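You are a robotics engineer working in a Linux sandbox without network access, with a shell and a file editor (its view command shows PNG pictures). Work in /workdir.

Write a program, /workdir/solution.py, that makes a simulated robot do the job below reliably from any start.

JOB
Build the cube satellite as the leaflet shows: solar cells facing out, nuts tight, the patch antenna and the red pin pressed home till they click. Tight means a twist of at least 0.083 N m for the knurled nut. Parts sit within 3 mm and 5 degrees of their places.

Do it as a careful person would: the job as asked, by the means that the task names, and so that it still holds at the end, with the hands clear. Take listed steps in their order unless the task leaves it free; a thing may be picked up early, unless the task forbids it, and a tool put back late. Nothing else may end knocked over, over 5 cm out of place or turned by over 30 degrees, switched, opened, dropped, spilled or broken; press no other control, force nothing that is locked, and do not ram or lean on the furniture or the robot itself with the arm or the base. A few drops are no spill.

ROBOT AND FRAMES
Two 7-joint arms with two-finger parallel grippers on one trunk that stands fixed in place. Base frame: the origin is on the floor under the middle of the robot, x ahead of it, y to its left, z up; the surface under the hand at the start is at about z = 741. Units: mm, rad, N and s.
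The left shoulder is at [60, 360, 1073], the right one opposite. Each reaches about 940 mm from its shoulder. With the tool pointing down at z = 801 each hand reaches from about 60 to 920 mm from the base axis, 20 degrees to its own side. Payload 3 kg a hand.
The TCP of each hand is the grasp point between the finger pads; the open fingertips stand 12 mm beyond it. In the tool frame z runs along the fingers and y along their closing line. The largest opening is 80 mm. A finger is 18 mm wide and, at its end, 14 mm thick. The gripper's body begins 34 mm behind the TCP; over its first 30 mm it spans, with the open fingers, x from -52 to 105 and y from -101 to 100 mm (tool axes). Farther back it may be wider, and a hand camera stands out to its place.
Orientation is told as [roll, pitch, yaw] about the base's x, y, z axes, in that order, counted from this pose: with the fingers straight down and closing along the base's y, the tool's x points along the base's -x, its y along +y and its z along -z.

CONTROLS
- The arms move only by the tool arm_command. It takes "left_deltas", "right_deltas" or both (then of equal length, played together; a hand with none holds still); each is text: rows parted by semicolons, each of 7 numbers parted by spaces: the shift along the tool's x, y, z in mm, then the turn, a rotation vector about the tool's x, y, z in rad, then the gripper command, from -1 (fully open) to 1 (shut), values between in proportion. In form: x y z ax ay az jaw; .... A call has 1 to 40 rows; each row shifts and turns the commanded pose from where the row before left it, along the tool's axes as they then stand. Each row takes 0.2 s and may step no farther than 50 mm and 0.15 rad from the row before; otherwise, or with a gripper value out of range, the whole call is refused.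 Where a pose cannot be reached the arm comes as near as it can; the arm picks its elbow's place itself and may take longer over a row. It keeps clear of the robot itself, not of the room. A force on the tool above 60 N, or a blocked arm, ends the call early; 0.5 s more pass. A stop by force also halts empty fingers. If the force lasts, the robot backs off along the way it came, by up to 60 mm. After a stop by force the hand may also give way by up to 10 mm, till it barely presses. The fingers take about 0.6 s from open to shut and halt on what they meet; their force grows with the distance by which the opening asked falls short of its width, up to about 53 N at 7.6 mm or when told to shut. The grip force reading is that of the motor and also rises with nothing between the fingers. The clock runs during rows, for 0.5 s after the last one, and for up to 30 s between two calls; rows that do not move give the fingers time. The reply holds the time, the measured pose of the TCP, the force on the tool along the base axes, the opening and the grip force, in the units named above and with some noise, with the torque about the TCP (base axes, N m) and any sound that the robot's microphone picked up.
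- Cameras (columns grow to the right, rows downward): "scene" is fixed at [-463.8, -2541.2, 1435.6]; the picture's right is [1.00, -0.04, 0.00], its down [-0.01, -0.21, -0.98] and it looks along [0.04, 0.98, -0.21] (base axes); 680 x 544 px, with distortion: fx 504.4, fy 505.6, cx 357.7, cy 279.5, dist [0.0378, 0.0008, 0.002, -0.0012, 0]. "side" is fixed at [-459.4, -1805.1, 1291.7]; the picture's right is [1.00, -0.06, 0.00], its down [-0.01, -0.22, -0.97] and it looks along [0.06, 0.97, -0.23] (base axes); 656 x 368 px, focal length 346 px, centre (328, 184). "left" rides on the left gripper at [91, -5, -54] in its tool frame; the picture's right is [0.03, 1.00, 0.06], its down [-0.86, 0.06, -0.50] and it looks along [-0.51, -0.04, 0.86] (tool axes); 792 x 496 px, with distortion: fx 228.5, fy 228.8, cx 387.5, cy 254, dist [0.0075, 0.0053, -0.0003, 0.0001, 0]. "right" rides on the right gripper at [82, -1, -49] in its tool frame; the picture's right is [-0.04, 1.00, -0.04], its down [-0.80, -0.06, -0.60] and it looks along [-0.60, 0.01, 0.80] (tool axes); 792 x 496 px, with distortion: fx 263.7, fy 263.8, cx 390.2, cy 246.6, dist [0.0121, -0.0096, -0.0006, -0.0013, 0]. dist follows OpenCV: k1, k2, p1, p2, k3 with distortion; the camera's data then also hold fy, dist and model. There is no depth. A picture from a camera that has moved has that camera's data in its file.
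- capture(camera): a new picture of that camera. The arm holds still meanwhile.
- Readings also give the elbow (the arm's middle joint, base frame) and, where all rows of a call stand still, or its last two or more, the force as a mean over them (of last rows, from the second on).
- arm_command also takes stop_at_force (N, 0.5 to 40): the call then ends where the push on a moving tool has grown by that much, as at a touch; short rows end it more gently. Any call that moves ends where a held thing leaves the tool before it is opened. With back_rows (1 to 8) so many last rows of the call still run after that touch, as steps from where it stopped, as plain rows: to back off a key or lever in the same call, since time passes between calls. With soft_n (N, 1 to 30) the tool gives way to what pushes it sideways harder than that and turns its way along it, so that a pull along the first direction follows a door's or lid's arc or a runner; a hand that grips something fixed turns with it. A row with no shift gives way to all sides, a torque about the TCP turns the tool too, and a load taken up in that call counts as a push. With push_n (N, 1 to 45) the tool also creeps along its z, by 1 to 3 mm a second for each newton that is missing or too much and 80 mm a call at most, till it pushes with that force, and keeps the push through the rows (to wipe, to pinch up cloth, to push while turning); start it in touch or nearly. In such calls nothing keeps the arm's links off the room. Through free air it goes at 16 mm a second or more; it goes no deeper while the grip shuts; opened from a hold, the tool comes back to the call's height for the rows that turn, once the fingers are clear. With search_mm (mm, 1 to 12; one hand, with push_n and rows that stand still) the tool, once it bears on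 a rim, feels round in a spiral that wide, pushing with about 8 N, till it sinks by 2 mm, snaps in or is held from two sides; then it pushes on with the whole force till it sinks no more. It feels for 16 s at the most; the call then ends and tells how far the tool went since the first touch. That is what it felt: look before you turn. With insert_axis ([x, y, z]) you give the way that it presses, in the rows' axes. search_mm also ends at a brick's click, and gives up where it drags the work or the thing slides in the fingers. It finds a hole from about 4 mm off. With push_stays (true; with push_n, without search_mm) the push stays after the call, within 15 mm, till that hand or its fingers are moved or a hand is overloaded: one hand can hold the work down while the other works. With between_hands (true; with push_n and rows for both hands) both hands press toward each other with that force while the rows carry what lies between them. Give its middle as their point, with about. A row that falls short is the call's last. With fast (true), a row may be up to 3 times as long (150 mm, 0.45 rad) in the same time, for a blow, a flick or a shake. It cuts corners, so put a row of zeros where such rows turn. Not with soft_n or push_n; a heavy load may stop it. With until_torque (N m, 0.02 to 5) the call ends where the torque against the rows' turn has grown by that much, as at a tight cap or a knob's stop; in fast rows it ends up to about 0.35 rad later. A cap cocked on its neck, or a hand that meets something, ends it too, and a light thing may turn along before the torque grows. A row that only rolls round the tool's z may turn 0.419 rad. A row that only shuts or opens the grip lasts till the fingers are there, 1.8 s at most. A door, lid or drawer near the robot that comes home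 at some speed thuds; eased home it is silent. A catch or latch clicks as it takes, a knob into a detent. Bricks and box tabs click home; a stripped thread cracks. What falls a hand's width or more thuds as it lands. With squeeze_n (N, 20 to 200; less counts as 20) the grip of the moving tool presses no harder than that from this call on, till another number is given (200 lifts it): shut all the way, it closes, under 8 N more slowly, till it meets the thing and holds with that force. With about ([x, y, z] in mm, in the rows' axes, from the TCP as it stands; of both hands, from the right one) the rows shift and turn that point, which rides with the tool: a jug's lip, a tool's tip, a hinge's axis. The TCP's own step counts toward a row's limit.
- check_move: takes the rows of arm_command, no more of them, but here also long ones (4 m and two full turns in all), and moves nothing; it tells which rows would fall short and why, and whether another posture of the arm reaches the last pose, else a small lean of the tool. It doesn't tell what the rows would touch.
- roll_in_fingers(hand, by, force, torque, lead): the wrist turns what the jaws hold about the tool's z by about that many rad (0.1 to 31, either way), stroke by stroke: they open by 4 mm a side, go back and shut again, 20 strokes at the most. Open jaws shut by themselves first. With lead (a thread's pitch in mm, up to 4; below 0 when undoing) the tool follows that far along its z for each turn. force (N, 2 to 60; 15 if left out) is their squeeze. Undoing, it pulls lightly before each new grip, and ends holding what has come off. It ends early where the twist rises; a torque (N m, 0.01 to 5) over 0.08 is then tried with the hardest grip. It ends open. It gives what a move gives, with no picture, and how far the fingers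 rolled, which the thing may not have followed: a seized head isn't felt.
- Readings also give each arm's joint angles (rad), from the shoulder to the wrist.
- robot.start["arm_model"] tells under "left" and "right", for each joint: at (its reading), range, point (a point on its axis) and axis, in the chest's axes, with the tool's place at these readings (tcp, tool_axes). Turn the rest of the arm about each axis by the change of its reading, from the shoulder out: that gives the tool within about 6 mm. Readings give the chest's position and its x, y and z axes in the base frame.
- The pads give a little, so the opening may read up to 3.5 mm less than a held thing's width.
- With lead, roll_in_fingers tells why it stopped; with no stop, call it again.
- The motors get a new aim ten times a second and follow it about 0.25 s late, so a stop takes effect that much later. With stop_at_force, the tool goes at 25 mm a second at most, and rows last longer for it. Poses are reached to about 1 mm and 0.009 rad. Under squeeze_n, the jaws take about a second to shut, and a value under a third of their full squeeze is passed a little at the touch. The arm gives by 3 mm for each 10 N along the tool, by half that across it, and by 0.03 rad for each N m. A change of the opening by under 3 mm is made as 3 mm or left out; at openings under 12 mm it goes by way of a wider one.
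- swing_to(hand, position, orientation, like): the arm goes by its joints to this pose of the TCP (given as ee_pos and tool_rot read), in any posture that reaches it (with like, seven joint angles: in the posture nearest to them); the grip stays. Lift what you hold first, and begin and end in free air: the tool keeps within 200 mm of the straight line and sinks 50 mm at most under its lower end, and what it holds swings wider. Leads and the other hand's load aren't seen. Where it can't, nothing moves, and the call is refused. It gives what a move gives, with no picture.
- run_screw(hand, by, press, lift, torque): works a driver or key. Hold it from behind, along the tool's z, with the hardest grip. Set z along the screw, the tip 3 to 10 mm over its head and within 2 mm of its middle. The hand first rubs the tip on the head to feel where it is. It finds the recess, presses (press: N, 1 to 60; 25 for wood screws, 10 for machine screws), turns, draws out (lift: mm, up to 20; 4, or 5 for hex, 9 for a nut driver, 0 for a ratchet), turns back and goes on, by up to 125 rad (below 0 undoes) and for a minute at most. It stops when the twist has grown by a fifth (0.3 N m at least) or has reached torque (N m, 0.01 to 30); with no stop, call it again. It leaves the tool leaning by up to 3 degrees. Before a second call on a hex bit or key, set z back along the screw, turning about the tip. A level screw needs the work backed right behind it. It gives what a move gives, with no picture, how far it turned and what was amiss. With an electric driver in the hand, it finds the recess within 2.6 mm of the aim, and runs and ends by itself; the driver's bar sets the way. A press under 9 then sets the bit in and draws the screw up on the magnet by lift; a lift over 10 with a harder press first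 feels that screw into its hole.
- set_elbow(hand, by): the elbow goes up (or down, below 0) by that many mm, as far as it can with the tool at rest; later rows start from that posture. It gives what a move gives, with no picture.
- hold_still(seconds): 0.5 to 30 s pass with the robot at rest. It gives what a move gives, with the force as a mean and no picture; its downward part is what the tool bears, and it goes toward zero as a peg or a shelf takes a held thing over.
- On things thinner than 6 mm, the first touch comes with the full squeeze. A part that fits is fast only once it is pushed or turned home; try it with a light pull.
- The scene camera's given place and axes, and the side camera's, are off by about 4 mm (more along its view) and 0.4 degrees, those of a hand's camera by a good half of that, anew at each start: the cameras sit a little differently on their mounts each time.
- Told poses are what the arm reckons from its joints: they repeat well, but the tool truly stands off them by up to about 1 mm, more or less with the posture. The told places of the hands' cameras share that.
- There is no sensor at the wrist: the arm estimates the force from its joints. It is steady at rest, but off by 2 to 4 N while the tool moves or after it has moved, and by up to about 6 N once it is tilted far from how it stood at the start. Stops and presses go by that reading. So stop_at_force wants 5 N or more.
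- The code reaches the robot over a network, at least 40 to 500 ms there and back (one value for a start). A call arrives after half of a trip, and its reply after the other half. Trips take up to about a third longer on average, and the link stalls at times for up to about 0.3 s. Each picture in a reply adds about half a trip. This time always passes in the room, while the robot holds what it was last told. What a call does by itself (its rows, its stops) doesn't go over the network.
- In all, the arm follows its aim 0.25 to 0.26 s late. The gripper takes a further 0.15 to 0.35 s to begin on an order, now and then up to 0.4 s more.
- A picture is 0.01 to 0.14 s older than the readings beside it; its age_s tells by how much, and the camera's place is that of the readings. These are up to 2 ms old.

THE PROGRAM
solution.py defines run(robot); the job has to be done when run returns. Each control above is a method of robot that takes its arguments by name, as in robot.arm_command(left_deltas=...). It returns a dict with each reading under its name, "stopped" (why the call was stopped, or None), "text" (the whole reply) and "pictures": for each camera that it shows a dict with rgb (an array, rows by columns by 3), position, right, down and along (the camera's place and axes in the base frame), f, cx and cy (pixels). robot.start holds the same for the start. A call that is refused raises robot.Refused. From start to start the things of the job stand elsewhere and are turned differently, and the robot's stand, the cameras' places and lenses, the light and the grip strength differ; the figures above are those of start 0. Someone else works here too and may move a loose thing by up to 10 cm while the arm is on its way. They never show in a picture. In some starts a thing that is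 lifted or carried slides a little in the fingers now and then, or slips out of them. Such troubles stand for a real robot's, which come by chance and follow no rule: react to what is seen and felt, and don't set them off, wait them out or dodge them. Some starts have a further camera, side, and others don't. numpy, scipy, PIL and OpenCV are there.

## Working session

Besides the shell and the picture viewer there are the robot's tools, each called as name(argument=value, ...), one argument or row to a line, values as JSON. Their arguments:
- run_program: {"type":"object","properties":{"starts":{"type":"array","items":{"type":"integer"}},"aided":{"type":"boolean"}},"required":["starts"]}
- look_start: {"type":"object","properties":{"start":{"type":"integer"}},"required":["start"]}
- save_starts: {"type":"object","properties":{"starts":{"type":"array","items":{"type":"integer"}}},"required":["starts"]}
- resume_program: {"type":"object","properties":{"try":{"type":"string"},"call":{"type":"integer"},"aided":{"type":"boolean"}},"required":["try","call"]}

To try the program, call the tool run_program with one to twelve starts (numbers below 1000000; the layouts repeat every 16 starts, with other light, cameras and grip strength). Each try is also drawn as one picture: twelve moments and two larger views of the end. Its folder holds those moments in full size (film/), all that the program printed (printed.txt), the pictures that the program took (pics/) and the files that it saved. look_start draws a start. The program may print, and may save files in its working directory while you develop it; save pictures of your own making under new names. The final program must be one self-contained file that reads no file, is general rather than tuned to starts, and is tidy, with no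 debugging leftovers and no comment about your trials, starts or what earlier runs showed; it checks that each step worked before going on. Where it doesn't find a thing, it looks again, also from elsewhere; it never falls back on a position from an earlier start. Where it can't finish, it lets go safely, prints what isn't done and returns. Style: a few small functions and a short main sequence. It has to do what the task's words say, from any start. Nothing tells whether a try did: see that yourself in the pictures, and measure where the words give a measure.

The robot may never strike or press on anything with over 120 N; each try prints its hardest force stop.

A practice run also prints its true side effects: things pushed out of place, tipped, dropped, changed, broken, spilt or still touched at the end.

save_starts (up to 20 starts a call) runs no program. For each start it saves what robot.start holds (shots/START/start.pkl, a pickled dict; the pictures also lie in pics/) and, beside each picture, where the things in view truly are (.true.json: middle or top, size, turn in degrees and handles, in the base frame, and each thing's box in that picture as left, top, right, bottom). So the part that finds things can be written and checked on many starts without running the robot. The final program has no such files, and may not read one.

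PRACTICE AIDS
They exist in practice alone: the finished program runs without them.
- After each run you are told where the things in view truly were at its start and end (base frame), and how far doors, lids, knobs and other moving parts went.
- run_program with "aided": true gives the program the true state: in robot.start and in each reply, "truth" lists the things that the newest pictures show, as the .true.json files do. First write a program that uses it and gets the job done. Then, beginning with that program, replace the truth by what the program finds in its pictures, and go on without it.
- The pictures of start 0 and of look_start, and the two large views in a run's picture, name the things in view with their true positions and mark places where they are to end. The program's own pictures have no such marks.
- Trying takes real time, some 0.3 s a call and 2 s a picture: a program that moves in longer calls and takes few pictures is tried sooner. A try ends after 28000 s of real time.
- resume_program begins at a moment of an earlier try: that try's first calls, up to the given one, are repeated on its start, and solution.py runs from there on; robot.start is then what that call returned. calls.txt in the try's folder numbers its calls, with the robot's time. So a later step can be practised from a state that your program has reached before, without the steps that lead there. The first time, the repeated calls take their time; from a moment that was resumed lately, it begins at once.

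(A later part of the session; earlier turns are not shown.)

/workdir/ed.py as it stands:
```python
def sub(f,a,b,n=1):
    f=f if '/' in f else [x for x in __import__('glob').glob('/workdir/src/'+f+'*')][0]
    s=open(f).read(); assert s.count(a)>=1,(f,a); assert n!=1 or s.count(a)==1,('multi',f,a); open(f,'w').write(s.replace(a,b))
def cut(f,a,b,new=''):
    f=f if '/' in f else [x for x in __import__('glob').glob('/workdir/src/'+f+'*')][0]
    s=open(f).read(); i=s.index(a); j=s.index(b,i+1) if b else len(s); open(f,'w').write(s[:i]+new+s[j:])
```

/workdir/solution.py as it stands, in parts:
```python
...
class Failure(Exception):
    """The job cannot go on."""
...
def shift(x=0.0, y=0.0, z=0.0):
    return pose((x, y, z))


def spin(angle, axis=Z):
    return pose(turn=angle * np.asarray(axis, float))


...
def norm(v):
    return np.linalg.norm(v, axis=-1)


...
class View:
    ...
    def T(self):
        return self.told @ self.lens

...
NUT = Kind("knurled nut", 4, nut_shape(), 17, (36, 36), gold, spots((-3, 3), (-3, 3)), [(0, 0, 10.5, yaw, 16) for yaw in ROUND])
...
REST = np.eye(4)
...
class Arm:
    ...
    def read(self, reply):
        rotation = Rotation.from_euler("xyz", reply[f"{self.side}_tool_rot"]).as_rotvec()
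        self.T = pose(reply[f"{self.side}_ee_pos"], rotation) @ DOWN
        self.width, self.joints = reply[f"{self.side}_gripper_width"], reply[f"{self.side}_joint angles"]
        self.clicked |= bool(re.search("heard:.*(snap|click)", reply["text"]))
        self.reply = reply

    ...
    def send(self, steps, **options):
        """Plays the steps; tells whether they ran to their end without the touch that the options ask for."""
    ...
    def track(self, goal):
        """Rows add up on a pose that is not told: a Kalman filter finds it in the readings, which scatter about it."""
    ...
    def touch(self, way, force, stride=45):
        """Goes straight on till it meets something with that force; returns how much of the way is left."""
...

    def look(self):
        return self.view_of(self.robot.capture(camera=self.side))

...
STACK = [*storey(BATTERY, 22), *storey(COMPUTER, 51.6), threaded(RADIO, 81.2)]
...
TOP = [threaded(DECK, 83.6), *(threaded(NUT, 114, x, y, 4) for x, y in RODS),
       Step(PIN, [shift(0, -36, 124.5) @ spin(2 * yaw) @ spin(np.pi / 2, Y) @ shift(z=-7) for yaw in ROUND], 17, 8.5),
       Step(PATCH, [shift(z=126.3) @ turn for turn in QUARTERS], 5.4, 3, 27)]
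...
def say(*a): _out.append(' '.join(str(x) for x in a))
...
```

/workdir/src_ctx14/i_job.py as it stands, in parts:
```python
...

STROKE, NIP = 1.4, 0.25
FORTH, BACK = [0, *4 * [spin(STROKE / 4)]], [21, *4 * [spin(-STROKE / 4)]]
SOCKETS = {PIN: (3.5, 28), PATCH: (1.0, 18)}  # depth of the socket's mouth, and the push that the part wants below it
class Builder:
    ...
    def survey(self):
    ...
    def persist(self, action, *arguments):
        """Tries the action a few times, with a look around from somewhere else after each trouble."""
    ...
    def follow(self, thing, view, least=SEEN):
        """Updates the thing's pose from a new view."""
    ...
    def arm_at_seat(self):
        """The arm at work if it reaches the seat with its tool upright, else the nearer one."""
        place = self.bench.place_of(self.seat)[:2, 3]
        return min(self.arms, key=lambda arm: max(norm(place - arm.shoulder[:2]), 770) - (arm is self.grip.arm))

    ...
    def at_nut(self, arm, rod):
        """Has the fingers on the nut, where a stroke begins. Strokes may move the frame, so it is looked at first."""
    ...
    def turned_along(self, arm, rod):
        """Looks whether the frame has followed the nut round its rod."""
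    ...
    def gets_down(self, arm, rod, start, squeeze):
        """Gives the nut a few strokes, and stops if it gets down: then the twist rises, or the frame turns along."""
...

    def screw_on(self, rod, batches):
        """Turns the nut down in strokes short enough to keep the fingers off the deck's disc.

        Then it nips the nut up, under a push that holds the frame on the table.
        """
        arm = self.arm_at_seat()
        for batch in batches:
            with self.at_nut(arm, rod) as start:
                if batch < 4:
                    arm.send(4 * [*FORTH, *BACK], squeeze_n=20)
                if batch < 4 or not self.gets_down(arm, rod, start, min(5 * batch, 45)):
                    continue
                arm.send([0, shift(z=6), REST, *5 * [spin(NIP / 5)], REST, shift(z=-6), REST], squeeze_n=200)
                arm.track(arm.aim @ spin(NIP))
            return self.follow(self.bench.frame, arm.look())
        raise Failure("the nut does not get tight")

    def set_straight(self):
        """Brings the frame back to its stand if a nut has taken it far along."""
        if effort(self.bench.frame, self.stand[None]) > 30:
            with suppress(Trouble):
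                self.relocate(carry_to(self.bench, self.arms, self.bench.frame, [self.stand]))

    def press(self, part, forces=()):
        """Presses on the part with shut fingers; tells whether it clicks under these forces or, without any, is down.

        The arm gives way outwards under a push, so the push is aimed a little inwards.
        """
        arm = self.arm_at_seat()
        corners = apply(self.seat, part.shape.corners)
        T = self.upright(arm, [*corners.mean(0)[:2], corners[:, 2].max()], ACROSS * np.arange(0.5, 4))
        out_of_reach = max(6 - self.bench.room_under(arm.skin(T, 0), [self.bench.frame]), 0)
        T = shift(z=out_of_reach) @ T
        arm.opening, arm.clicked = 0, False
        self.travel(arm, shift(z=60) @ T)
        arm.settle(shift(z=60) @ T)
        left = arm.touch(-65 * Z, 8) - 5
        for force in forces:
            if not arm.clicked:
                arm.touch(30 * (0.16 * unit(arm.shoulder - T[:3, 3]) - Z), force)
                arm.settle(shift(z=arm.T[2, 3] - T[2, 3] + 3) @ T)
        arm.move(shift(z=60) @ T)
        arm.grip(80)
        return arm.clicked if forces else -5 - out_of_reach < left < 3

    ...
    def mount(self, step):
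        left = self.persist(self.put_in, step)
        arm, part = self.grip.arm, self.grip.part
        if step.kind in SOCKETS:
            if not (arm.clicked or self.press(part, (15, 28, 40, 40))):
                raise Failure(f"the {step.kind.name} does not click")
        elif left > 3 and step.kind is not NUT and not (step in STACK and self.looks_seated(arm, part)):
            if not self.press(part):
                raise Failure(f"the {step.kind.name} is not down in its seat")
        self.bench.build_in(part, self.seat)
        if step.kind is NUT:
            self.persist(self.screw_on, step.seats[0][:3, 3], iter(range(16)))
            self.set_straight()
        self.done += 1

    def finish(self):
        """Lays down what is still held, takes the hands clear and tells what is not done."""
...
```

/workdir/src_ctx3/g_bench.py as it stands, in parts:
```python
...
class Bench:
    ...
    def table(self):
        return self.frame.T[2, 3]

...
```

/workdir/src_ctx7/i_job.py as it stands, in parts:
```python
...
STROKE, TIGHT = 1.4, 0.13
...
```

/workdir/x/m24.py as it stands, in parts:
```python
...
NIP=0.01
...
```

run_program(
  starts=[132,68,100,139],
  aided=true,
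)

```text
start 132: the program ran to its end; ended at 1223 s after 622 calls; force stops 0; side effects: none; picture: runs/055_start132/film.png
truly, at the start (base frame, mm): satellite frame middle [668.0, 68.0, 792.0], turned 22.0 degrees; battery board middle [735.0, 299.0, 750.0], turned 101.0 degrees; spacer bar middle [765.0, -185.0, 749.0], turned 128.0 degrees; spacer bar middle [769.0, -242.0, 749.0], turned -1.0 degrees; computer board middle [724.0, 412.0, 750.0], turned -169.0 degrees; spacer bar middle [831.0, -268.0, 749.0], turned 130.0 degrees; spacer bar middle [861.0, -296.0, 749.0], turned 105.0 degrees; radio board middle [598.0, 287.0, 743.0], turned 76.0 degrees; antenna deck middle [600.0, 404.0, 759.0], turned 51.0 degrees; solar panel middle [752.0, -47.0, 781.0], turned -73.0 degrees; solar panel middle [784.0, -38.0, 781.0], turned -73.0 degrees; solar panel middle [815.0, -28.0, 781.0], turned -73.0 degrees; solar panel middle [846.0, -19.0, 781.0], turned -73.0 degrees; knurled nut middle [722.0, -246.0, 744.0], turned 103.0 degrees; knurled nut middle [740.0, -301.0, 744.0], turned -123.0 degrees; knurled nut middle [767.0, -337.0, 744.0], turned 2.0 degrees
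truly, at the end (base frame, mm): satellite frame middle [595.0, 82.0, 792.0], turned -35.0 degrees; battery board middle [595.0, 81.0, 766.0], turned -35.0 degrees; spacer bar middle [622.0, 67.0, 768.0], turned 145.0 degrees; spacer bar middle [569.0, 99.0, 767.0], turned -35.0 degrees; computer board middle [594.0, 82.0, 794.0], turned -35.0 degrees; spacer bar middle [569.0, 99.0, 795.0], turned 145.0 degrees; spacer bar middle [622.0, 67.0, 796.0], turned 145.0 degrees; radio board middle [594.0, 82.0, 816.0], turned -35.0 degrees; antenna deck middle [594.0, 82.0, 833.0], turned -35.0 degrees; solar panel middle [744.0, -7.0, 781.0], turned -25.0 degrees; solar panel middle [758.0, 23.0, 781.0], turned -25.0 degrees; solar panel middle [773.0, 54.0, 781.0], turned -25.0 degrees; solar panel middle [786.0, 82.0, 781.0], turned -25.0 degrees; knurled nut middle [586.0, 122.0, 847.0], turned 151.0 degrees; knurled nut middle [740.0, -301.0, 744.0], turned -123.0 degrees; knurled nut middle [767.0, -337.0, 744.0], turned 2.0 degrees
59/7 free 0.10 held 0.09 decay 0.02 0.04 F15 g51 
19/7 free 0.15 held 0.15 decay 0.03 0.07 F15 g51 
340/6 free 0.10 held 0.18 decay 0.06 0.07 F13 g51 
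312/5 free 0.04 held 0.13 decay 0.12 0.14 F15 g50 
280/2 free 0.13 held 0.19 decay 0.02 0.04 F15 g50 
256/-11 free 0.11 held 0.20 decay 0.05 0.07 F16 g50 
240/-23 free 0.02 held 0.20 decay 0.05 0.05 F15 g51 
225/-46 free 0.17 held 0.20 decay 0.04 0.06 F15 g50 
210/8 free 0.06 held 0.11 decay 0.03 0.06 F16 g50 
199/-9 free 0.11 held 0.21 decay 0.09 0.10 F16 g50 
STOPPED the frame is not where it was expected

start 68: the program ran to its end; ended at 363 s after 180 calls; force stops 0; side effects: none; picture: runs/055_start68/film.png
truly, at the start (base frame, mm): satellite frame middle [668.0, 68.0, 792.0], turned 22.0 degrees; battery board middle [735.0, 299.0, 750.0], turned 101.0 degrees; spacer bar middle [765.0, -185.0, 749.0], turned 128.0 degrees; spacer bar middle [769.0, -242.0, 749.0], turned -1.0 degrees; computer board middle [724.0, 412.0, 750.0], turned -169.0 degrees; spacer bar middle [831.0, -268.0, 749.0], turned 130.0 degrees; spacer bar middle [861.0, -296.0, 749.0], turned 105.0 degrees; radio board middle [598.0, 287.0, 743.0], turned 76.0 degrees; antenna deck middle [600.0, 404.0, 759.0], turned 51.0 degrees; solar panel middle [752.0, -47.0, 781.0], turned -73.0 degrees; solar panel middle [784.0, -38.0, 781.0], turned -73.0 degrees; solar panel middle [815.0, -28.0, 781.0], turned -73.0 degrees; solar panel middle [846.0, -19.0, 781.0], turned -73.0 degrees; knurled nut middle [722.0, -246.0, 744.0], turned 103.0 degrees; knurled nut middle [740.0, -301.0, 744.0], turned -123.0 degrees; knurled nut middle [767.0, -337.0, 744.0], turned 2.0 degrees
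truly, at the end (base frame, mm): satellite frame middle [622.0, 98.0, 792.0], turned 7.0 degrees; battery board middle [622.0, 97.0, 766.0], turned 7.0 degrees; spacer bar middle [652.0, 105.0, 768.0], turned -172.0 degrees; spacer bar middle [591.0, 93.0, 768.0], turned 7.0 degrees; computer board middle [622.0, 98.0, 795.0], turned 7.0 degrees; spacer bar middle [591.0, 94.0, 796.0], turned -173.0 degrees; spacer bar middle [652.0, 105.0, 796.0], turned -172.0 degrees; radio board middle [622.0, 98.0, 816.0], turned 7.0 degrees; antenna deck middle [622.0, 98.0, 834.0], turned 7.0 degrees; solar panel middle [743.0, -7.0, 781.0], turned -26.0 degrees; solar panel middle [758.0, 22.0, 781.0], turned -26.0 degrees; solar panel middle [774.0, 52.0, 781.0], turned -26.0 degrees; solar panel middle [789.0, 81.0, 781.0], turned -26.0 degrees; knurled nut middle [722.0, -246.0, 744.0], turned 103.0 degrees; knurled nut middle [740.0, -301.0, 744.0], turned -123.0 degrees; knurled nut middle [767.0, -337.0, 744.0], turned 2.0 degrees
STOPPED the antenna deck is not down in its seat

start 100: the program ran to its end; ended at 1093 s after 705 calls; force stops 0; side effects: none; picture: runs/055_start100/film.png
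truly, at the start (base frame, mm): satellite frame middle [668.0, 68.0, 792.0], turned 22.0 degrees; battery board middle [735.0, 299.0, 750.0], turned 101.0 degrees; spacer bar middle [765.0, -185.0, 749.0], turned 128.0 degrees; spacer bar middle [769.0, -242.0, 749.0], turned -1.0 degrees; computer board middle [724.0, 412.0, 750.0], turned -169.0 degrees; spacer bar middle [831.0, -268.0, 749.0], turned 130.0 degrees; spacer bar middle [861.0, -296.0, 749.0], turned 105.0 degrees; radio board middle [598.0, 287.0, 743.0], turned 76.0 degrees; antenna deck middle [600.0, 404.0, 759.0], turned 51.0 degrees; solar panel middle [752.0, -47.0, 781.0], turned -73.0 degrees; solar panel middle [784.0, -38.0, 781.0], turned -73.0 degrees; solar panel middle [815.0, -28.0, 781.0], turned -73.0 degrees; solar panel middle [846.0, -19.0, 781.0], turned -73.0 degrees; knurled nut middle [722.0, -246.0, 744.0], turned 103.0 degrees; knurled nut middle [740.0, -301.0, 744.0], turned -123.0 degrees; knurled nut middle [767.0, -337.0, 744.0], turned 2.0 degrees
truly, at the end (base frame, mm): satellite frame middle [601.0, 112.0, 792.0], turned -14.0 degrees; battery board middle [601.0, 112.0, 766.0], turned -13.0 degrees; spacer bar middle [632.0, 109.0, 768.0], turned 167.0 degrees; spacer bar middle [571.0, 120.0, 768.0], turned -13.0 degrees; computer board middle [601.0, 113.0, 794.0], turned -13.0 degrees; spacer bar middle [571.0, 120.0, 796.0], turned 166.0 degrees; spacer bar middle [632.0, 109.0, 796.0], turned 167.0 degrees; radio board middle [601.0, 113.0, 816.0], turned -14.0 degrees; antenna deck middle [601.0, 112.0, 833.0], turned -13.0 degrees; solar panel middle [745.0, -8.0, 781.0], turned -24.0 degrees; solar panel middle [759.0, 22.0, 781.0], turned -24.0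 degrees; solar panel middle [773.0, 51.0, 781.0], turned -24.0 degrees; solar panel middle [787.0, 81.0, 781.0], turned -24.0 degrees; knurled nut middle [578.0, 147.0, 847.0], turned -77.0 degrees; knurled nut middle [740.0, -301.0, 744.0], turned -123.0 degrees; knurled nut middle [767.0, -337.0, 744.0], turned 2.0 degrees
29/-4 free 0.05 held 0.15 decay 0.04 0.04 F10 g37 
10/-4 free 0.10 held 0.25 decay 0.01 0.02 F9 g37 
356/-4 free 0.09 held 0.27 decay 0.04 0.03 F7 g37 
343/-5 free 0.08 held 0.19 decay 0.05 0.04 F10 g38 
335/-6 free 0.11 held 0.18 decay 0.03 0.03 F10 g37 
330/-8 free 0.17 held 0.22 decay 0.05 0.06 F7 g37 
325/-9 free 0.10 held 0.21 decay 0.02 0.01 F10 g38 
319/-9 free 0.11 held 0.20 decay 0.05 0.06 F10 g38 
315/-10 free 0.11 held 0.24 decay 0.03 0.04 F8 g38 
312/-11 free 0.18 held 0.25 decay 0.04 0.04 F8 g38 
308/-11 free 0.14 held 0.19 decay 0.04 0.04 F8 g38 
304/-11 free 0.14 held 0.25 decay 0.03 0.06 F9 g38 
300/-12 free 0.10 held 0.25 decay 0.07 0.07 F8 g38

start 139: the program ran to its end; ended at 1042 s after 684 calls; force stops 0; side effects: none; picture: runs/055_start139/film.png
truly, at the start (base frame, mm): satellite frame middle [695.0, 53.0, 813.0], turned -28.0 degrees; battery board middle [675.0, 418.0, 768.0], turned 26.0 degrees; spacer bar middle [828.0, -247.0, 767.0], turned 86.0 degrees; spacer bar middle [860.0, -290.0, 767.0], turned -98.0 degrees; computer board middle [823.0, 264.0, 768.0], turned 37.0 degrees; spacer bar middle [851.0, -328.0, 767.0], turned -89.0 degrees; spacer bar middle [868.0, -370.0, 767.0], turned -113.0 degrees; radio board middle [686.0, 281.0, 761.0], turned -168.0 degrees; antenna deck middle [840.0, 411.0, 778.0], turned -49.0 degrees; solar panel middle [713.0, -125.0, 801.0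], turned -88.0 degrees; solar panel middle [748.0, -124.0, 801.0], turned -88.0 degrees; solar panel middle [783.0, -123.0, 801.0], turned -88.0 degrees; solar panel middle [818.0, -121.0, 801.0], turned -88.0 degrees; knurled nut middle [766.0, -266.0, 761.0], turned -64.0 degrees; knurled nut middle [783.0, -302.0, 761.0], turned 151.0 degrees; knurled nut middle [775.0, -340.0, 761.0], turned -162.0 degrees
truly, at the end (base frame, mm): satellite frame middle [658.0, 42.0, 813.0], turned 1.0 degrees; battery board middle [658.0, 42.0, 786.0], turned 1.0 degrees; spacer bar middle [691.0, 46.0, 817.0], turned 0.0 degrees; spacer bar middle [691.0, 46.0, 787.0], turned 1.0 degrees; computer board middle [658.0, 43.0, 815.0], turned 1.0 degrees; spacer bar middle [624.0, 42.0, 787.0], turned 0.0 degrees; spacer bar middle [625.0, 41.0, 817.0], turned 1.0 degrees; radio board middle [658.0, 42.0, 839.0], turned 1.0 degrees; antenna deck middle [658.0, 42.0, 857.0], turned 0.0 degrees; solar panel middle [698.0, -135.0, 801.0], turned -88.0 degrees; solar panel middle [732.0, -134.0, 801.0], turned -88.0 degrees; solar panel middle [768.0, -132.0, 801.0], turned -88.0 degrees; solar panel middle [803.0, -131.0, 801.0], turned -88.0 degrees; knurled nut middle [766.0, -266.0, 761.0], turned -64.0 degrees; knurled nut middle [783.0, -302.0, 761.0], turned 151.0 degrees; knurled nut middle [625.0, 72.0, 871.0], turned 13.0 degrees
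119/2 free -0.01 held 0.15 decay 0.09 0.08 F14 g60 
91/2 free -0.03 held 0.30 decay 0.18 0.24 F12 g61 
70/2 free -0.11 held 0.14 decay 0.10 0.14 F11 g61 
62/2 free -0.04 held 0.21 decay 0.10 0.21 F15 g60 
56/1 free -0.05 held 0.18 decay 0.08 0.14 F14 g61 
51/1 free -0.01 held 0.25 decay 0.04 0.15 F11 g60 
45/1 free -0.04 held 0.36 decay 0.11 0.11 F13 g60 
39/1 free -0.02 held 0.24 decay 0.12 0.14 F11 g60 
34/1 free 0.02 held 0.26 decay 0.17 0.21 F13 g61 
29/1 free -0.04 held 0.27 decay 0.17 0.16 F14 g61 
24/1 free -0.07 held 0.23 decay 0.07 0.07 F14 g61 
19/1 free -0.04 held 0.27 decay 0.12 0.20 F11 g60 
16/1 free -0.01 held 0.33 decay 0.12 0.09 F13 g60
```

```bash
cd /workdir
grep -v "fit" runs/055_start68/log.txt | tail -32 | cut -c1-200; echo; grep "fit" runs/055_start68/log.txt | tail -16 | cut -c1-170; tail -3 runs/052_start142/calls.txt | cut -c1-300
```

```text
#161 l swin {'position': [420.0, 480.0, 1080.0], 'orientation': [0.0, -2.220446049250313e-16, 0.0], 'like': [0.101, 0.024, 0.051, 2.22, -0.002, 0.897, 0.154]} [ 419.8  479.8 1079.7] F [0.2 2.5 1. ] Tz
#162 l arm_  [599.  403.8 823.9] F [1.3 0.9 0.8] Tz -0.13 w 69.8 0.1 q0.4,0.0 
#163 view 41 left
#164 l arm_  [599.  403.9 804. ] F [-0.2  1.2  1.5] Tz 0.02 w 47.9 0.0 q0.5,0.0 
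#165 l arm_ {'stop_at_force': 10} [599.3 403.2 778.7] F [0.5 0.6 1.6] Tz 0.03 w 47.9 0.1 q0.5,0.0 
#166 l arm_ {'squeeze_n': 200} [599.3 403.3 778.7] F [0.7 0.6 2.1] Tz 0.0 w 38.5 35.1 q0.5,0.0 
#167 l arm_  [621.3  97.3 915. ] F [0.6 0.7 0.1] Tz -0.13 w 38.5 35.4 q0.4,0.3 
#168 view 42 left
#169 l arm_  [621.3  97.3 903.3] F [-0.4  1.1  1.2] Tz -0.14 w 38.5 34.9 q0.4,0.3 
#170 l arm_ {'stop_at_force': 12} [621.3  97.3 867.8] F [-1.2  0.2  1.7] Tz -0.18 w 38.5 34.7 q0.5,0.3 
#171 l arm_  [621.3  97.4 867.9] F [-1.3  0.3  2.8] Tz -0.17 w 48.2 0.1 q0.5,0.3 
#172 l arm_  [620.9  97.3 918.4] F [1.  1.2 2.3] Tz -0.06 w 48.2 0.0 q0.4,0.3 
#173 l arm_  [620.9  97.3 918.3] F [0.9 1.2 2.2] Tz -0.07 w 79.9 0.0 q0.4,0.3 
#174 l arm_  [622.5  95.  928.9] F [ 0.3 -0.9  2.7] Tz -0.22 w 0.0 27.7 q0.4,0.1 
#175 l arm_  [622.5  95.1 928.9] F [ 0.4 -0.8  2.7] Tz -0.21 w 0.0 27.3 q0.4,0.1 
#176 l arm_ {'stop_at_force': 8} [622.8  95.  868.2] F [-0.9 -0.3  8.9] Tz 0.06 w 0.0 27.1 q0.5,0.1 
#177 l arm_  [622.2  95.2 929.4] F [1.1 1.3 1. ] Tz 0.03 w 0.0 26.8 q0.4,0.1 
#178 l arm_  [622.3  95.3 929.3] F [1.6 1.9 1. ] Tz 0.04 w 79.9 0.0 q0.4,0.1 
#179 l arm_  [ 621.8   95.1 1000.1] F [0.7 2.1 2.2] Tz -0.1 w 79.9 0.0 q0.3,0.1 
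#180 l arm_  [ 419.7  480.2 1079.6] F [0.4 2.  2.8] Tz -0.11 w 79.9 0.0 q-0.5,-0.3 
PRINT Not done: solar panel
PRINT Not done: solar panel
PRINT Not done: solar panel
PRINT Not done: solar panel
PRINT Not done: antenna deck
PRINT Not done: knurled nut
PRINT Not done: knurled nut
PRINT Not done: knurled nut
PRINT Not done: knurled nut
PRINT Not done: red pin
PRINT Not done: patch antenna
PRINT Not done: putting the rack back

   fit 180 best_slid antenna deck [42] sup 0.23 at [621.42  97.35 872.65] 3.8 moved [-0.18 -0.13  0.14] [-0.38  0.28  0.33]
   fit 181 best_slid antenna deck [42] sup 0.32 at [619.6   95.19 869.14] 7.1 moved [-0.12  0.07 -0.43] [-0.08 -0.28 -0.04]
   fit 182 best_slid antenna deck [42] sup 0.66 at [621.47  97.49 872.46] 7.2 moved [-0.09 -0.01  2.96] [-0.04 -0.08  0.04]
   fit 183 best_slid antenna deck [42] sup 0.32 at [622.76  99.45 870.3 ] 6.8 moved [-0.63 -0.3   0.7 ] [-0.19 -0.21 -0.34]
   fit 184 best_slid antenna deck [42] sup 0.21 at [620.86  97.44 871.59] 10.6 moved [-0.66  0.04  2.08] [-0.42 -0.76 -0.31]
   fit 185 best_slid antenna deck [42] sup 0.18 at [621.61  96.84 871.15] 3.6 moved [-0.01 -0.65  1.65] [0.6  0.5  0.14]
   fit 186 best_slid antenna deck [42] sup 0.32 at [619.39  94.83 868.11] 7.0 moved [-0.46 -0.36  1.5 ] [-0.12 -0.25 -0.14]
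   fit 187 best_slid antenna deck [42] sup 0.29 at [620.98  96.97 867.94] 7.2 moved [-0.63 -0.47  1.43] [ 0.55 -0.73  0.02]
   fit 188 best_slid antenna deck [42] sup 0.24 at [623.01  99.44 868.76] 7.1 moved [-0.3  -0.26  2.15] [ 0.38 -0.38  0.05]
   fit 189 best_slid antenna deck [42] sup 0.17 at [621.51  97.78 866.32] 10.7 moved [ 0.03  0.25 -0.19] [-0.26 -0.1  -0.19]
   fit 190 best_slid antenna deck [42] sup 0.17 at [621.97  97.18 866.67] 3.8 moved [ 0.37 -0.34  0.16] [0.68 0.35 0.35]
   fit 191 best_slid antenna deck [42] sup 0.27 at [619.33  94.99 865.43] 7.0 moved [-0.51 -0.22  1.83] [ 0.5  -1.   -0.18]
   fit 192 best_slid antenna deck [42] sup 0.26 at [621.01  96.9  865.59] 7.3 moved [-0.61 -0.54  2.08] [ 0.13 -0.39  0.09]
   fit 193 best_slid antenna deck [42] sup 0.20 at [622.82  99.51 865.24] 6.6 moved [-0.51 -0.2   1.63] [ 0.05 -0.71 -0.45]
   fit 194 best_slid antenna deck [42] sup 0.19 at [621.19  97.41 865.6 ] 10.7 moved [-0.34 -0.06  2.09] [ 0.25 -0.81 -0.18]
   fit 195 best_slid antenna deck [42] sup 0.16 at [621.42  97.08 865.5 ] 3.5 moved [-0.19 -0.4   2.  ] [ 0.65 -0.21  0.08]
807 1885.1 s arm_command
808 1886.3 s arm_command
809 1891.2 s arm_command
```

```bash
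cd /workdir && cat src/d_parts.py | sed -n 1,220p
```

```text
# ---------------------------------------------------------------- the kit at its nominal size, each part as it lies

RODS = np.array([(-33, 30), (33, 34), (-33, -30), (33, -26)], float)
ROD_TIP, RAIL_TOP = 128.0, 120.7
SLOTS = [shift(0, y, 4.6) for y in (-31, 4, 39, 73)]
QUARTERS = [spin(k * np.pi / 2) for k in range(4)]


def on_side(height, middle=0.0):
    """Tips an upright part over, so that its axis lies along x at that height."""
    return shift(z=height) @ spin(np.pi / 2, Y) @ shift(z=-middle)


def frame_shape():
    frame = Shape(3).box((-64.4, 64.4), (-64.4, 64.4), (0, 6.8)).rect((-50, 50), (-50, 50), 16.1)
    frame.solid((-50, 50), (-50, 50), (6.8, 16.1)).join(Shape(1.5).box((-23.7, 23.7), (37.3, 42.2), (16.1, 20.3), True))
    rail = Shape(1).solid((42, 50), (42, 50), (16.1, RAIL_TOP - 8))
    for span in (41.4, 44.6), (44.6, 49.8):
        rail.rect(span, span, RAIL_TOP).solid(span, span, (16.1, RAIL_TOP))
    for quarter, (x, y) in zip(QUARTERS, RODS):
        frame.join(rail, quarter).join(Shape(1.5).drum(x, y, 4.25, (16.1, 20.3), True))
        frame.barrel(x, y, 1.8, (20.3, ROD_TIP - 3)).solid((x - 1, x + 1), (y - 1, y + 1), (ROD_TIP - 3, ROD_TIP))
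    return frame


def plate_shape(half, notch, zs, plain):
    side = Shape(2).solid((0, half), (-notch, notch), zs)
    for z, seen in zip(zs, (1, -plain)):
        side.line((half, -notch, z), (half, notch, z), seen * X)
        for sign in (-1, 1):
            side.line((notch, sign * notch, z), (half, sign * notch, z), seen * sign * Y)
    plate = Shape(1.2)
    for quarter in QUARTERS:
        plate.join(side, quarter)
    return plate


def board_shape(header):
    board = plate_shape(44, 40, (0, 1.8), True).join(Shape(2).box((-23.9, 23.9), (37.3, 42.5), (1.8, header), True))
    for x, y in RODS:
        board.ring(x, y, 2, 4.65).ring(x, y, 2, 2.25)
    return board


def battery_shape():
    cells = Shape(2).barrel(-9.5, 12.3, 9.4, (-30, 30)).barrel(9.5, 12.3, 9.4, (-30, 30))
    holder = Shape(2).rect((-19.8, 19.8), (-30.9, 30.9), 1.8, 1).solid((-19.8, 19.8), (-30.9, 30.9), (1.8, 11))
    return board_shape(29.3).join(cells, spin(np.pi / 2, X)).join(holder)


def chip_shape(header, x, y, plain):
    return board_shape(header).join(Shape(2).box((-x, x), (-y, y), (1.8, 15.5), plain))


def deck_shape():
    deck = plate_shape(50, 40.9, (26.9, 30.4), False).join(Shape(2).drum(0, 0, 21.2, (30.4, 41.6)))
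    deck.rect((-2.85, 2.85), (-2.85, 2.85), 48.9).solid((-2.85, 2.85), (-2.85, 2.85), (41.6, 48.9))
    deck.drum(0, -36, 5.9, (30.4, 35.9)).ring(0, -36, 35.9, 3.7)
    for x, y in RODS:
        deck.ring(x, y, 30.4, 2.2).solid((x - 4, x + 4), (y - 4, y + 4), (0, 27))
    return deck


def spacer_shape():
    spacer = Shape(1.5).solid((-3, 3), (-26, 26), (0, 23.6))
    for side in (-1, 1):
        spacer.ring(0, 30 * side, 27.6, 5).ring(0, 30 * side, 27, 2.35).line((3 * side, -24, 23.6), (3 * side, 24, 23.6))
        spacer.solid((-4, 4), (26 * side, 34 * side), (0, 27))
    return spacer


def lying_spacer_shape():
    upright = Shape(1.5).solid((-3, 3), (-26, 26), (4, 23.6))
    for y, z in (-30, 4), (30, 23.6):
        upright.barrel(0, y, 4.9, (0, 27.6)).ring(0, y, 0, 4.9).ring(0, y, 27.6, 4.9).line((-3, -25, z), (-3, 25, z))
    return Shape().join(upright, on_side(5, 13.8))


def panel_shape():
    flat = Shape(2).solid((-43, 43), (0.9, 92.8), (-1, 1)).line((-27, 87.3, 1), (27, 87.3, 1), Z)
    for side, y in (-1, 1), (1, 92.7):
        flat.line((35.7 * side, 15, 1), (35.7 * side, 79, 1), Z).line((35.7 * side, 79, 1), (27.4 * side, 87.3, 1), Z)
        for radius in (-1, 1):
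            flat.line((42.9 * side, 2, 0), (42.9 * side, 92, 0), radius=radius).line((-42, y, 0), (42, y, 0), radius=radius)
    return Shape().join(flat, spin(np.pi / 2, X))


def rack_shape(emptied):
    rack = Shape(3).box((-49.8, 49.8), (-90, 90), (0, 4.3), True).solid((-30, 30), (-50, 90), (4.3, 24.3))
    for slot in SLOTS[:emptied]:
        rack.join(Shape(6).line((-30, -0.5, 19.7), (30, -0.5, 19.7)).line((-30, 2.5, 19.7), (30, 2.5, 19.7)), slot)
    for slot in SLOTS[emptied:]:
        rack.join(Shape().solid((-46, 46), (-4, 4), (0, 94)), slot)
    return rack.join(Shape(1.5).ring(0, -74.6, 24.3, 8.9).ring(0, -74.6, 24.3, 2.7).solid((-6, 6), (-81, -68), (0, 24)))


def nut_shape():
    shank = Shape(2).ring(0, 0, 0, 4.8, 1).barrel(0, 0, 4.8, (0, 7.3))
    return Shape(1).ring(0, 0, 16.8, 7.5).ring(0, 0, 16.8, 2.2).solid((-6, 6), (-6, 6), (7.3, 16.8)).join(shank)


def upturned_nut_shape():
    return Shape(1).drum(0, 0, 7.6, (0, 9.5)).ring(0, 0, 16.8, 4.8).ring(0, 0, 16.8, 2.4).barrel(0, 0, 4.8, (9.5, 16.8))


def lying_nut_shape():
    upright = Shape(1).ring(0, 0, 0, 4.8).barrel(0, 0, 4.8, (0, 7.3)).drum(0, 0, 7.8, (7.3, 16.8))
    return Shape().join(upright, on_side(7.7, 9))


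def patch_shape():
    return Shape(1.5).box((-12.5, 12.5), (-12.5, 12.5), (0, 11.8))


def pin_shape():
    upright = Shape(1).barrel(0, 0, 2.2, (5, 20)).barrel(0, 0, 7, (-20.5, 2.5))
    return Shape().join(upright.ring(0, 0, -21.3, 6.5).ring(0, 0, 3.9, 6.5), on_side(7))


def above(value, limit):
    """A soft value > limit."""
    return np.clip(0.5 + (value / (limit + 1e-3) - 1) / 0.2, 0, 1)


def gold(r, g, b):
    return above(r, 1.35 * b) * above(g, 1.2 * b) * above(g, 0.55 * r)


def tinted(channel, lead):
    """The test for colours in which this channel is that many times as strong as each of the others."""
    return lambda *rgb: above(rgb[channel], lead * np.maximum(rgb[channel - 1], rgb[channel - 2]))


def grey(r, g, b):
    return above(np.minimum(np.minimum(r, g), b) + 5, 0.75 * np.maximum(np.maximum(r, g), b))


def white(r, g, b):
    return grey(r, g, b) * above(g, 85)


def spots(xs, ys):
    return np.array([(x, y) for x in xs for y in ys], float)


@dataclass(eq=False)
class Kind:
    """level: height of the outline to look for. turns: how often in a turn that outline repeats, and the part itself.

    spots: places at that level which have the colour. grips: (x, y, height of the fingertips, yaw, width).
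    fall: for a part that has fallen over, its usual axes in those in which it lies.
    """
    name: str
    count: int
    shape: Shape
    level: float
    turns: tuple
    colour: callable
    spots: np.ndarray
    grips: list
    fall: np.ndarray = field(default_factory=pose)


RED, GREEN, BLUE = range(3)
ACROSS = np.pi / 2
ROUND = np.arange(12) * np.pi / 12
CORNERS = np.vstack([spots((-39, -26, 26, 39), (-18, 18)), spots((-18, 18), (-39, -26, 26, 39))])
FRAME = Kind("frame", 1, frame_shape(), 11, (4, 1), grey, 1.46 * CORNERS,
             [(x, y, tips, yaw, width) for tips in (98, 111)
              for x, y, yaw, width in ((-29, 0, 0, 64), (29, 4, 0, 64), (0, -24, 1.63, 70), (0, 28, 1.63, 70))])
RACK = Kind("rack", 1, rack_shape(0), 3, (1, 1), white, spots((-44, -22, 22, 44), (-84, -72)),
            [*((0, -75, 11, yaw, 17.6) for yaw in ROUND), *((0, y, 11, ACROSS, 60) for y in (-41, -13, 22))])
BATTERY = Kind("battery board", 1, battery_shape(), 2, (4, 1), tinted(GREEN, 1.0), CORNERS,
               [(0, 0, 4.5, ACROSS, 39.6), (0, 40, 22.5, 0, 5.2)])
COMPUTER = Kind("computer board", 1, chip_shape(29.3, 17.9, 17.9, True), 2, (4, 1), tinted(BLUE, 1.04), CORNERS,
                [(0, 0, 5, ACROSS, 35.8), (0, 40, 19.5, 0, 5.2)])
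RADIO = Kind("radio board", 1, chip_shape(10.8, 18.8, 19.8, False), 2, (4, 1), tinted(RED, 1.2), CORNERS,
             [(0, 0, 5, ACROSS, 37.6)])
DECK = Kind("antenna deck", 1, deck_shape(), 30, (4, 1), gold, CORNERS, [(0, 0, 33, yaw, 42.4) for yaw in ROUND[3:10]])
SATELLITE = replace(FRAME, grips=[(0, 0, 116.6, yaw, 42.4) for yaw in ROUND[5:8]])
SPACER = Kind("spacer bar", 4, spacer_shape(), 25, (2, 2), grey, spots([0], range(-20, 21, 5)),
              [(0, 0, 10, ACROSS, 6), (3, 0, 10, 0, 70), (-3, 0, 10, 0, 70)])
PANEL = Kind("solar panel", 4, panel_shape(), 94, (2, 1), tinted(GREEN, 1.08), spots(range(-40, 41, 8), [0]), [(0, 0, 81, 0, 2)])
NUT = Kind("knurled nut", 4, nut_shape(), 17, (36, 36), gold, spots((-3, 3), (-3, 3)), [(0, 0, 10.5, yaw, 16) for yaw in ROUND])
PATCH = Kind("patch antenna", 1, patch_shape(), 12, (4, 4), white, spots((-9, 0, 9), (-9, 0, 9)),
             [(*aside * spin(yaw)[:2, 0], 3, yaw, 25 * abs(spin(yaw)[:2, 0]).sum()) for yaw in ROUND for aside in (0, -6, 6)])
PIN = Kind("red pin", 1, pin_shape(), 7, (1, 1), tinted(RED, 1.6), spots((-18, -12, -6, 0), (-3, 3)),
           [(-12, 0, 1.5, 0, 14), (-16, 0, 1.5, 0, 14), *((-9, 0, 1.5, yaw, 27) for yaw in (-0.9, -0.5, 0.5, 0.9)),
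            *((0, y, 1.5, yaw, 44) for yaw in ROUND[5:8] for y in (-4, 0, 4))])
UPTURNED_NUT = Kind(NUT.name, 4, upturned_nut_shape(), 13, (36, 36), gold, spots((-4, 4), (-4, 4)),
                    [(0, 0, 1.5, yaw, 16) for yaw in ROUND[::3]], pose(16.8 * Z, np.pi * Y))
LYING_NUT = Kind(NUT.name, 4, lying_nut_shape(), 8, (10, 1), gold, spots((-3, 3), (-2, 2)),
                 [(9, 0, 1.5, 0, 16), *((1, 0, 1.5, yaw, 22) for yaw in ROUND[3::3])], on_side(7.7, 9))
LYING_SPACER = Kind(SPACER.name, 4, lying_spacer_shape(), 7, (2, 2), grey, spots((-5, 5), (-18, 0, 18)),
                    [(10, 0, 1, 0, 70), (0, 0, 1, ACROSS, 20)], on_side(5, 13.8))
FALLEN = UPTURNED_NUT, LYING_NUT, LYING_SPACER
```

```bash
cd /workdir && python3 - <<'EOF'
from ed import *
sub('i_','STROKE, NIP = 1.4, 0.25\n','TIGHT, STROKE = 0.083, 1.4\n')
cut('i_','    def screw_on(self, rod, batches):','    def set_straight(self):','''    def screw_on(self, rod, batches):
        """Turns the nut down in strokes short enough to keep the fingers off the deck's disc."""
        arm = self.arm_at_seat()
        for batch in batches:
            with self.at_nut(arm, rod) as start:
                if batch < 4:
                    arm.send(4 * [*FORTH, *BACK], squeeze_n=20)
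                elif self.gets_down(arm, rod, start, min(5 * batch, 45)):
                    return
        raise Failure("the nut does not get down")

    def nip(self, arm, rod, push):
        """Half a stroke with the hardest grip, under a push (in mm) that holds the frame on the table.

        Returns the twist, over what open fingers feel on the same way, and whether the frame has turned along.
        """
        with self.at_nut(arm, rod) as start:
            arm.send([21, spin(STROKE / 4)])
            idle = arm.twist(STROKE / 2)
            arm.send([*2 * [spin(-STROKE / 4)], REST, 0, shift(z=push), REST], squeeze_n=200)
            twist = arm.twist(STROKE / 2) - idle
            arm.send([shift(z=-push / 2), REST, 21, shift(z=-push / 2), REST])
            arm.track(start @ spin(0.75 * STROKE))
            return twist, self.turned_along(arm, rod)

    def tighten(self, rod):
        """Nips the nut up till the mean twist of four nips is enough; pushes harder where the frame turns along."""
        twists, push = [], 7
        while sum(twists[-4:]) < 4 * TIGHT:
            if len(twists) == 20:
                raise Failure("the nut does not get tight")
            self.set_straight()
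            arm = self.arm_at_seat()
            twist, turned = self.nip(arm, rod, push)
            twists.append(twist)
            push = min(push + 3 * turned, 12)
        self.follow(self.bench.frame, arm.look())
        self.set_straight()

''')
sub('i_','''iter(range(16)))
            self.set_straight()
''','''iter(range(16)))
            self.persist(self.tighten, step.seats[0][:3, 3])
''')
sub('i_','''        left = arm.touch(-65 * Z, 8) - 5
''','''        arm.touch(-68 * Z, 8)
        left = (arm.T - T)[2, 3]
''')
sub('e_','''    def look(self):
''','''    def twist(self, turn):
        """Rolls the tool on in steps and returns the mean torque against it, as each move scatters the reading anew."""
        torques = []
        for _ in range(10):
            self.send([spin(turn / 10)])
            torques.append(self.reply[f"{self.side}_ft_torque"][2])
        return np.mean(torques)

    def look(self):
''')
EOF
diff -r src src_ctx14 | head -120; grep -c "def set_straight" src/i_job.py
cat > x/m25.py <<'EOF'
_print=print
def print(*a): say('PRINT',*a); a[0]!='Not done:' and _print(*a)
def rel(arm):
    t=[t for t in TRUTH[0] if 'nut' in t['name'] and norm((t['centre']-arm.T[:3,3])[:2])<15]; f=[t for t in TRUTH[0] if 'frame' in t['name']]
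    return '%d/%d'%((t[0]['yaw']-f[0]['yaw'])%360,f[0]['yaw']) if t and f else '?'
_nip=Builder.nip
def nip(b,arm,rod,push):
    r=_nip(b,arm,rod,push); _print('p%d %.2f%s %s'%(push,r[0],'T' if r[1] else '',rel(arm)),end=' | '); say('NIP',push,r); return r
Builder.nip=nip
def main(b):
    try:
        b.survey(); b.persist(b.arrange)
        for step in STACK+TOP[:3]:
            b.mount(step)
            if step.kind is NUT: _print('tight')
    except (Trouble,Failure) as e: _print('STOPPED',e)
    b.finish(); _print([l[-60:] for l in _out if 'crack' in l])
EOF
python3 mk.py x/m25.py && python3 -c "import ast;ast.parse(open('solution.py').read())"
```

```text
diff -r src/e_arm.py src_ctx14/e_arm.py
149,156d148
<     def twist(self, turn):
<         """Rolls the tool on in steps and returns the mean torque against it, as each move scatters the reading anew."""
<         torques = []
<         for _ in range(10):
<             self.send([spin(turn / 10)])
<             torques.append(self.reply[f"{self.side}_ft_torque"][2])
<         return np.mean(torques)
< 
diff -r src/i_job.py src_ctx14/i_job.py
5c5
< TIGHT, STROKE = 0.083, 1.4
---
> STROKE, NIP = 1.4, 0.25
341c341,344
<         """Turns the nut down in strokes short enough to keep the fingers off the deck's disc."""
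---
>         """Turns the nut down in strokes short enough to keep the fingers off the deck's disc.
> 
>         Then it nips the nut up, under a push that holds the frame on the table.
>         """
347,377c350,355
<                 elif self.gets_down(arm, rod, start, min(5 * batch, 45)):
<                     return
<         raise Failure("the nut does not get down")
< 
<     def nip(self, arm, rod, push):
<         """Half a stroke with the hardest grip, under a push (in mm) that holds the frame on the table.
< 
<         Returns the twist, over what open fingers feel on the same way, and whether the frame has turned along.
<         """
<         with self.at_nut(arm, rod) as start:
<             arm.send([21, spin(STROKE / 4)])
<             idle = arm.twist(STROKE / 2)
<             arm.send([*2 * [spin(-STROKE / 4)], REST, 0, shift(z=push), REST], squeeze_n=200)
<             twist = arm.twist(STROKE / 2) - idle
<             arm.send([shift(z=-push / 2), REST, 21, shift(z=-push / 2), REST])
<             arm.track(start @ spin(0.75 * STROKE))
<             return twist, self.turned_along(arm, rod)
< 
<     def tighten(self, rod):
<         """Nips the nut up till the mean twist of four nips is enough; pushes harder where the frame turns along."""
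<         twists, push = [], 7
<         while sum(twists[-4:]) < 4 * TIGHT:
<             if len(twists) == 20:
<                 raise Failure("the nut does not get tight")
<             self.set_straight()
<             arm = self.arm_at_seat()
<             twist, turned = self.nip(arm, rod, push)
<             twists.append(twist)
<             push = min(push + 3 * turned, 12)
<         self.follow(self.bench.frame, arm.look())
<         self.set_straight()
---
>                 if batch < 4 or not self.gets_down(arm, rod, start, min(5 * batch, 45)):
>                     continue
>                 arm.send([0, shift(z=6), REST, *5 * [spin(NIP / 5)], REST, shift(z=-6), REST], squeeze_n=200)
>                 arm.track(arm.aim @ spin(NIP))
>             return self.follow(self.bench.frame, arm.look())
>         raise Failure("the nut does not get tight")
398,399c376
<         arm.touch(-68 * Z, 8)
<         left = (arm.T - T)[2, 3]
---
>         left = arm.touch(-65 * Z, 8) - 5
455c432
<             self.persist(self.tighten, step.seats[0][:3, 3])
---
>             self.set_straight()
1
```

```bash
cd /workdir && python3 - <<'EOF'
from ed import *
sub('i_','arm.touch(-68 * Z, 8)','arm.touch(-65 * Z, 8)')
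sub('i_','else -5 - out_of_reach < left < 3','else -4 - out_of_reach < left < 3')
EOF
grep -n "65 \* Z" -A9 src/i_job.py; python3 mk.py x/m25.py && python3 -c "import ast;ast.parse(open('solution.py').read())"
```

```text
398:        arm.touch(-65 * Z, 8)
399-        left = (arm.T - T)[2, 3]
400-        for force in forces:
401-            if not arm.clicked:
402-                arm.touch(30 * (0.16 * unit(arm.shoulder - T[:3, 3]) - Z), force)
403-                arm.settle(shift(z=arm.T[2, 3] - T[2, 3] + 3) @ T)
404-        arm.move(shift(z=60) @ T)
405-        arm.grip(80)
406-        return arm.clicked if forces else -4 - out_of_reach < left < 3
407-
```

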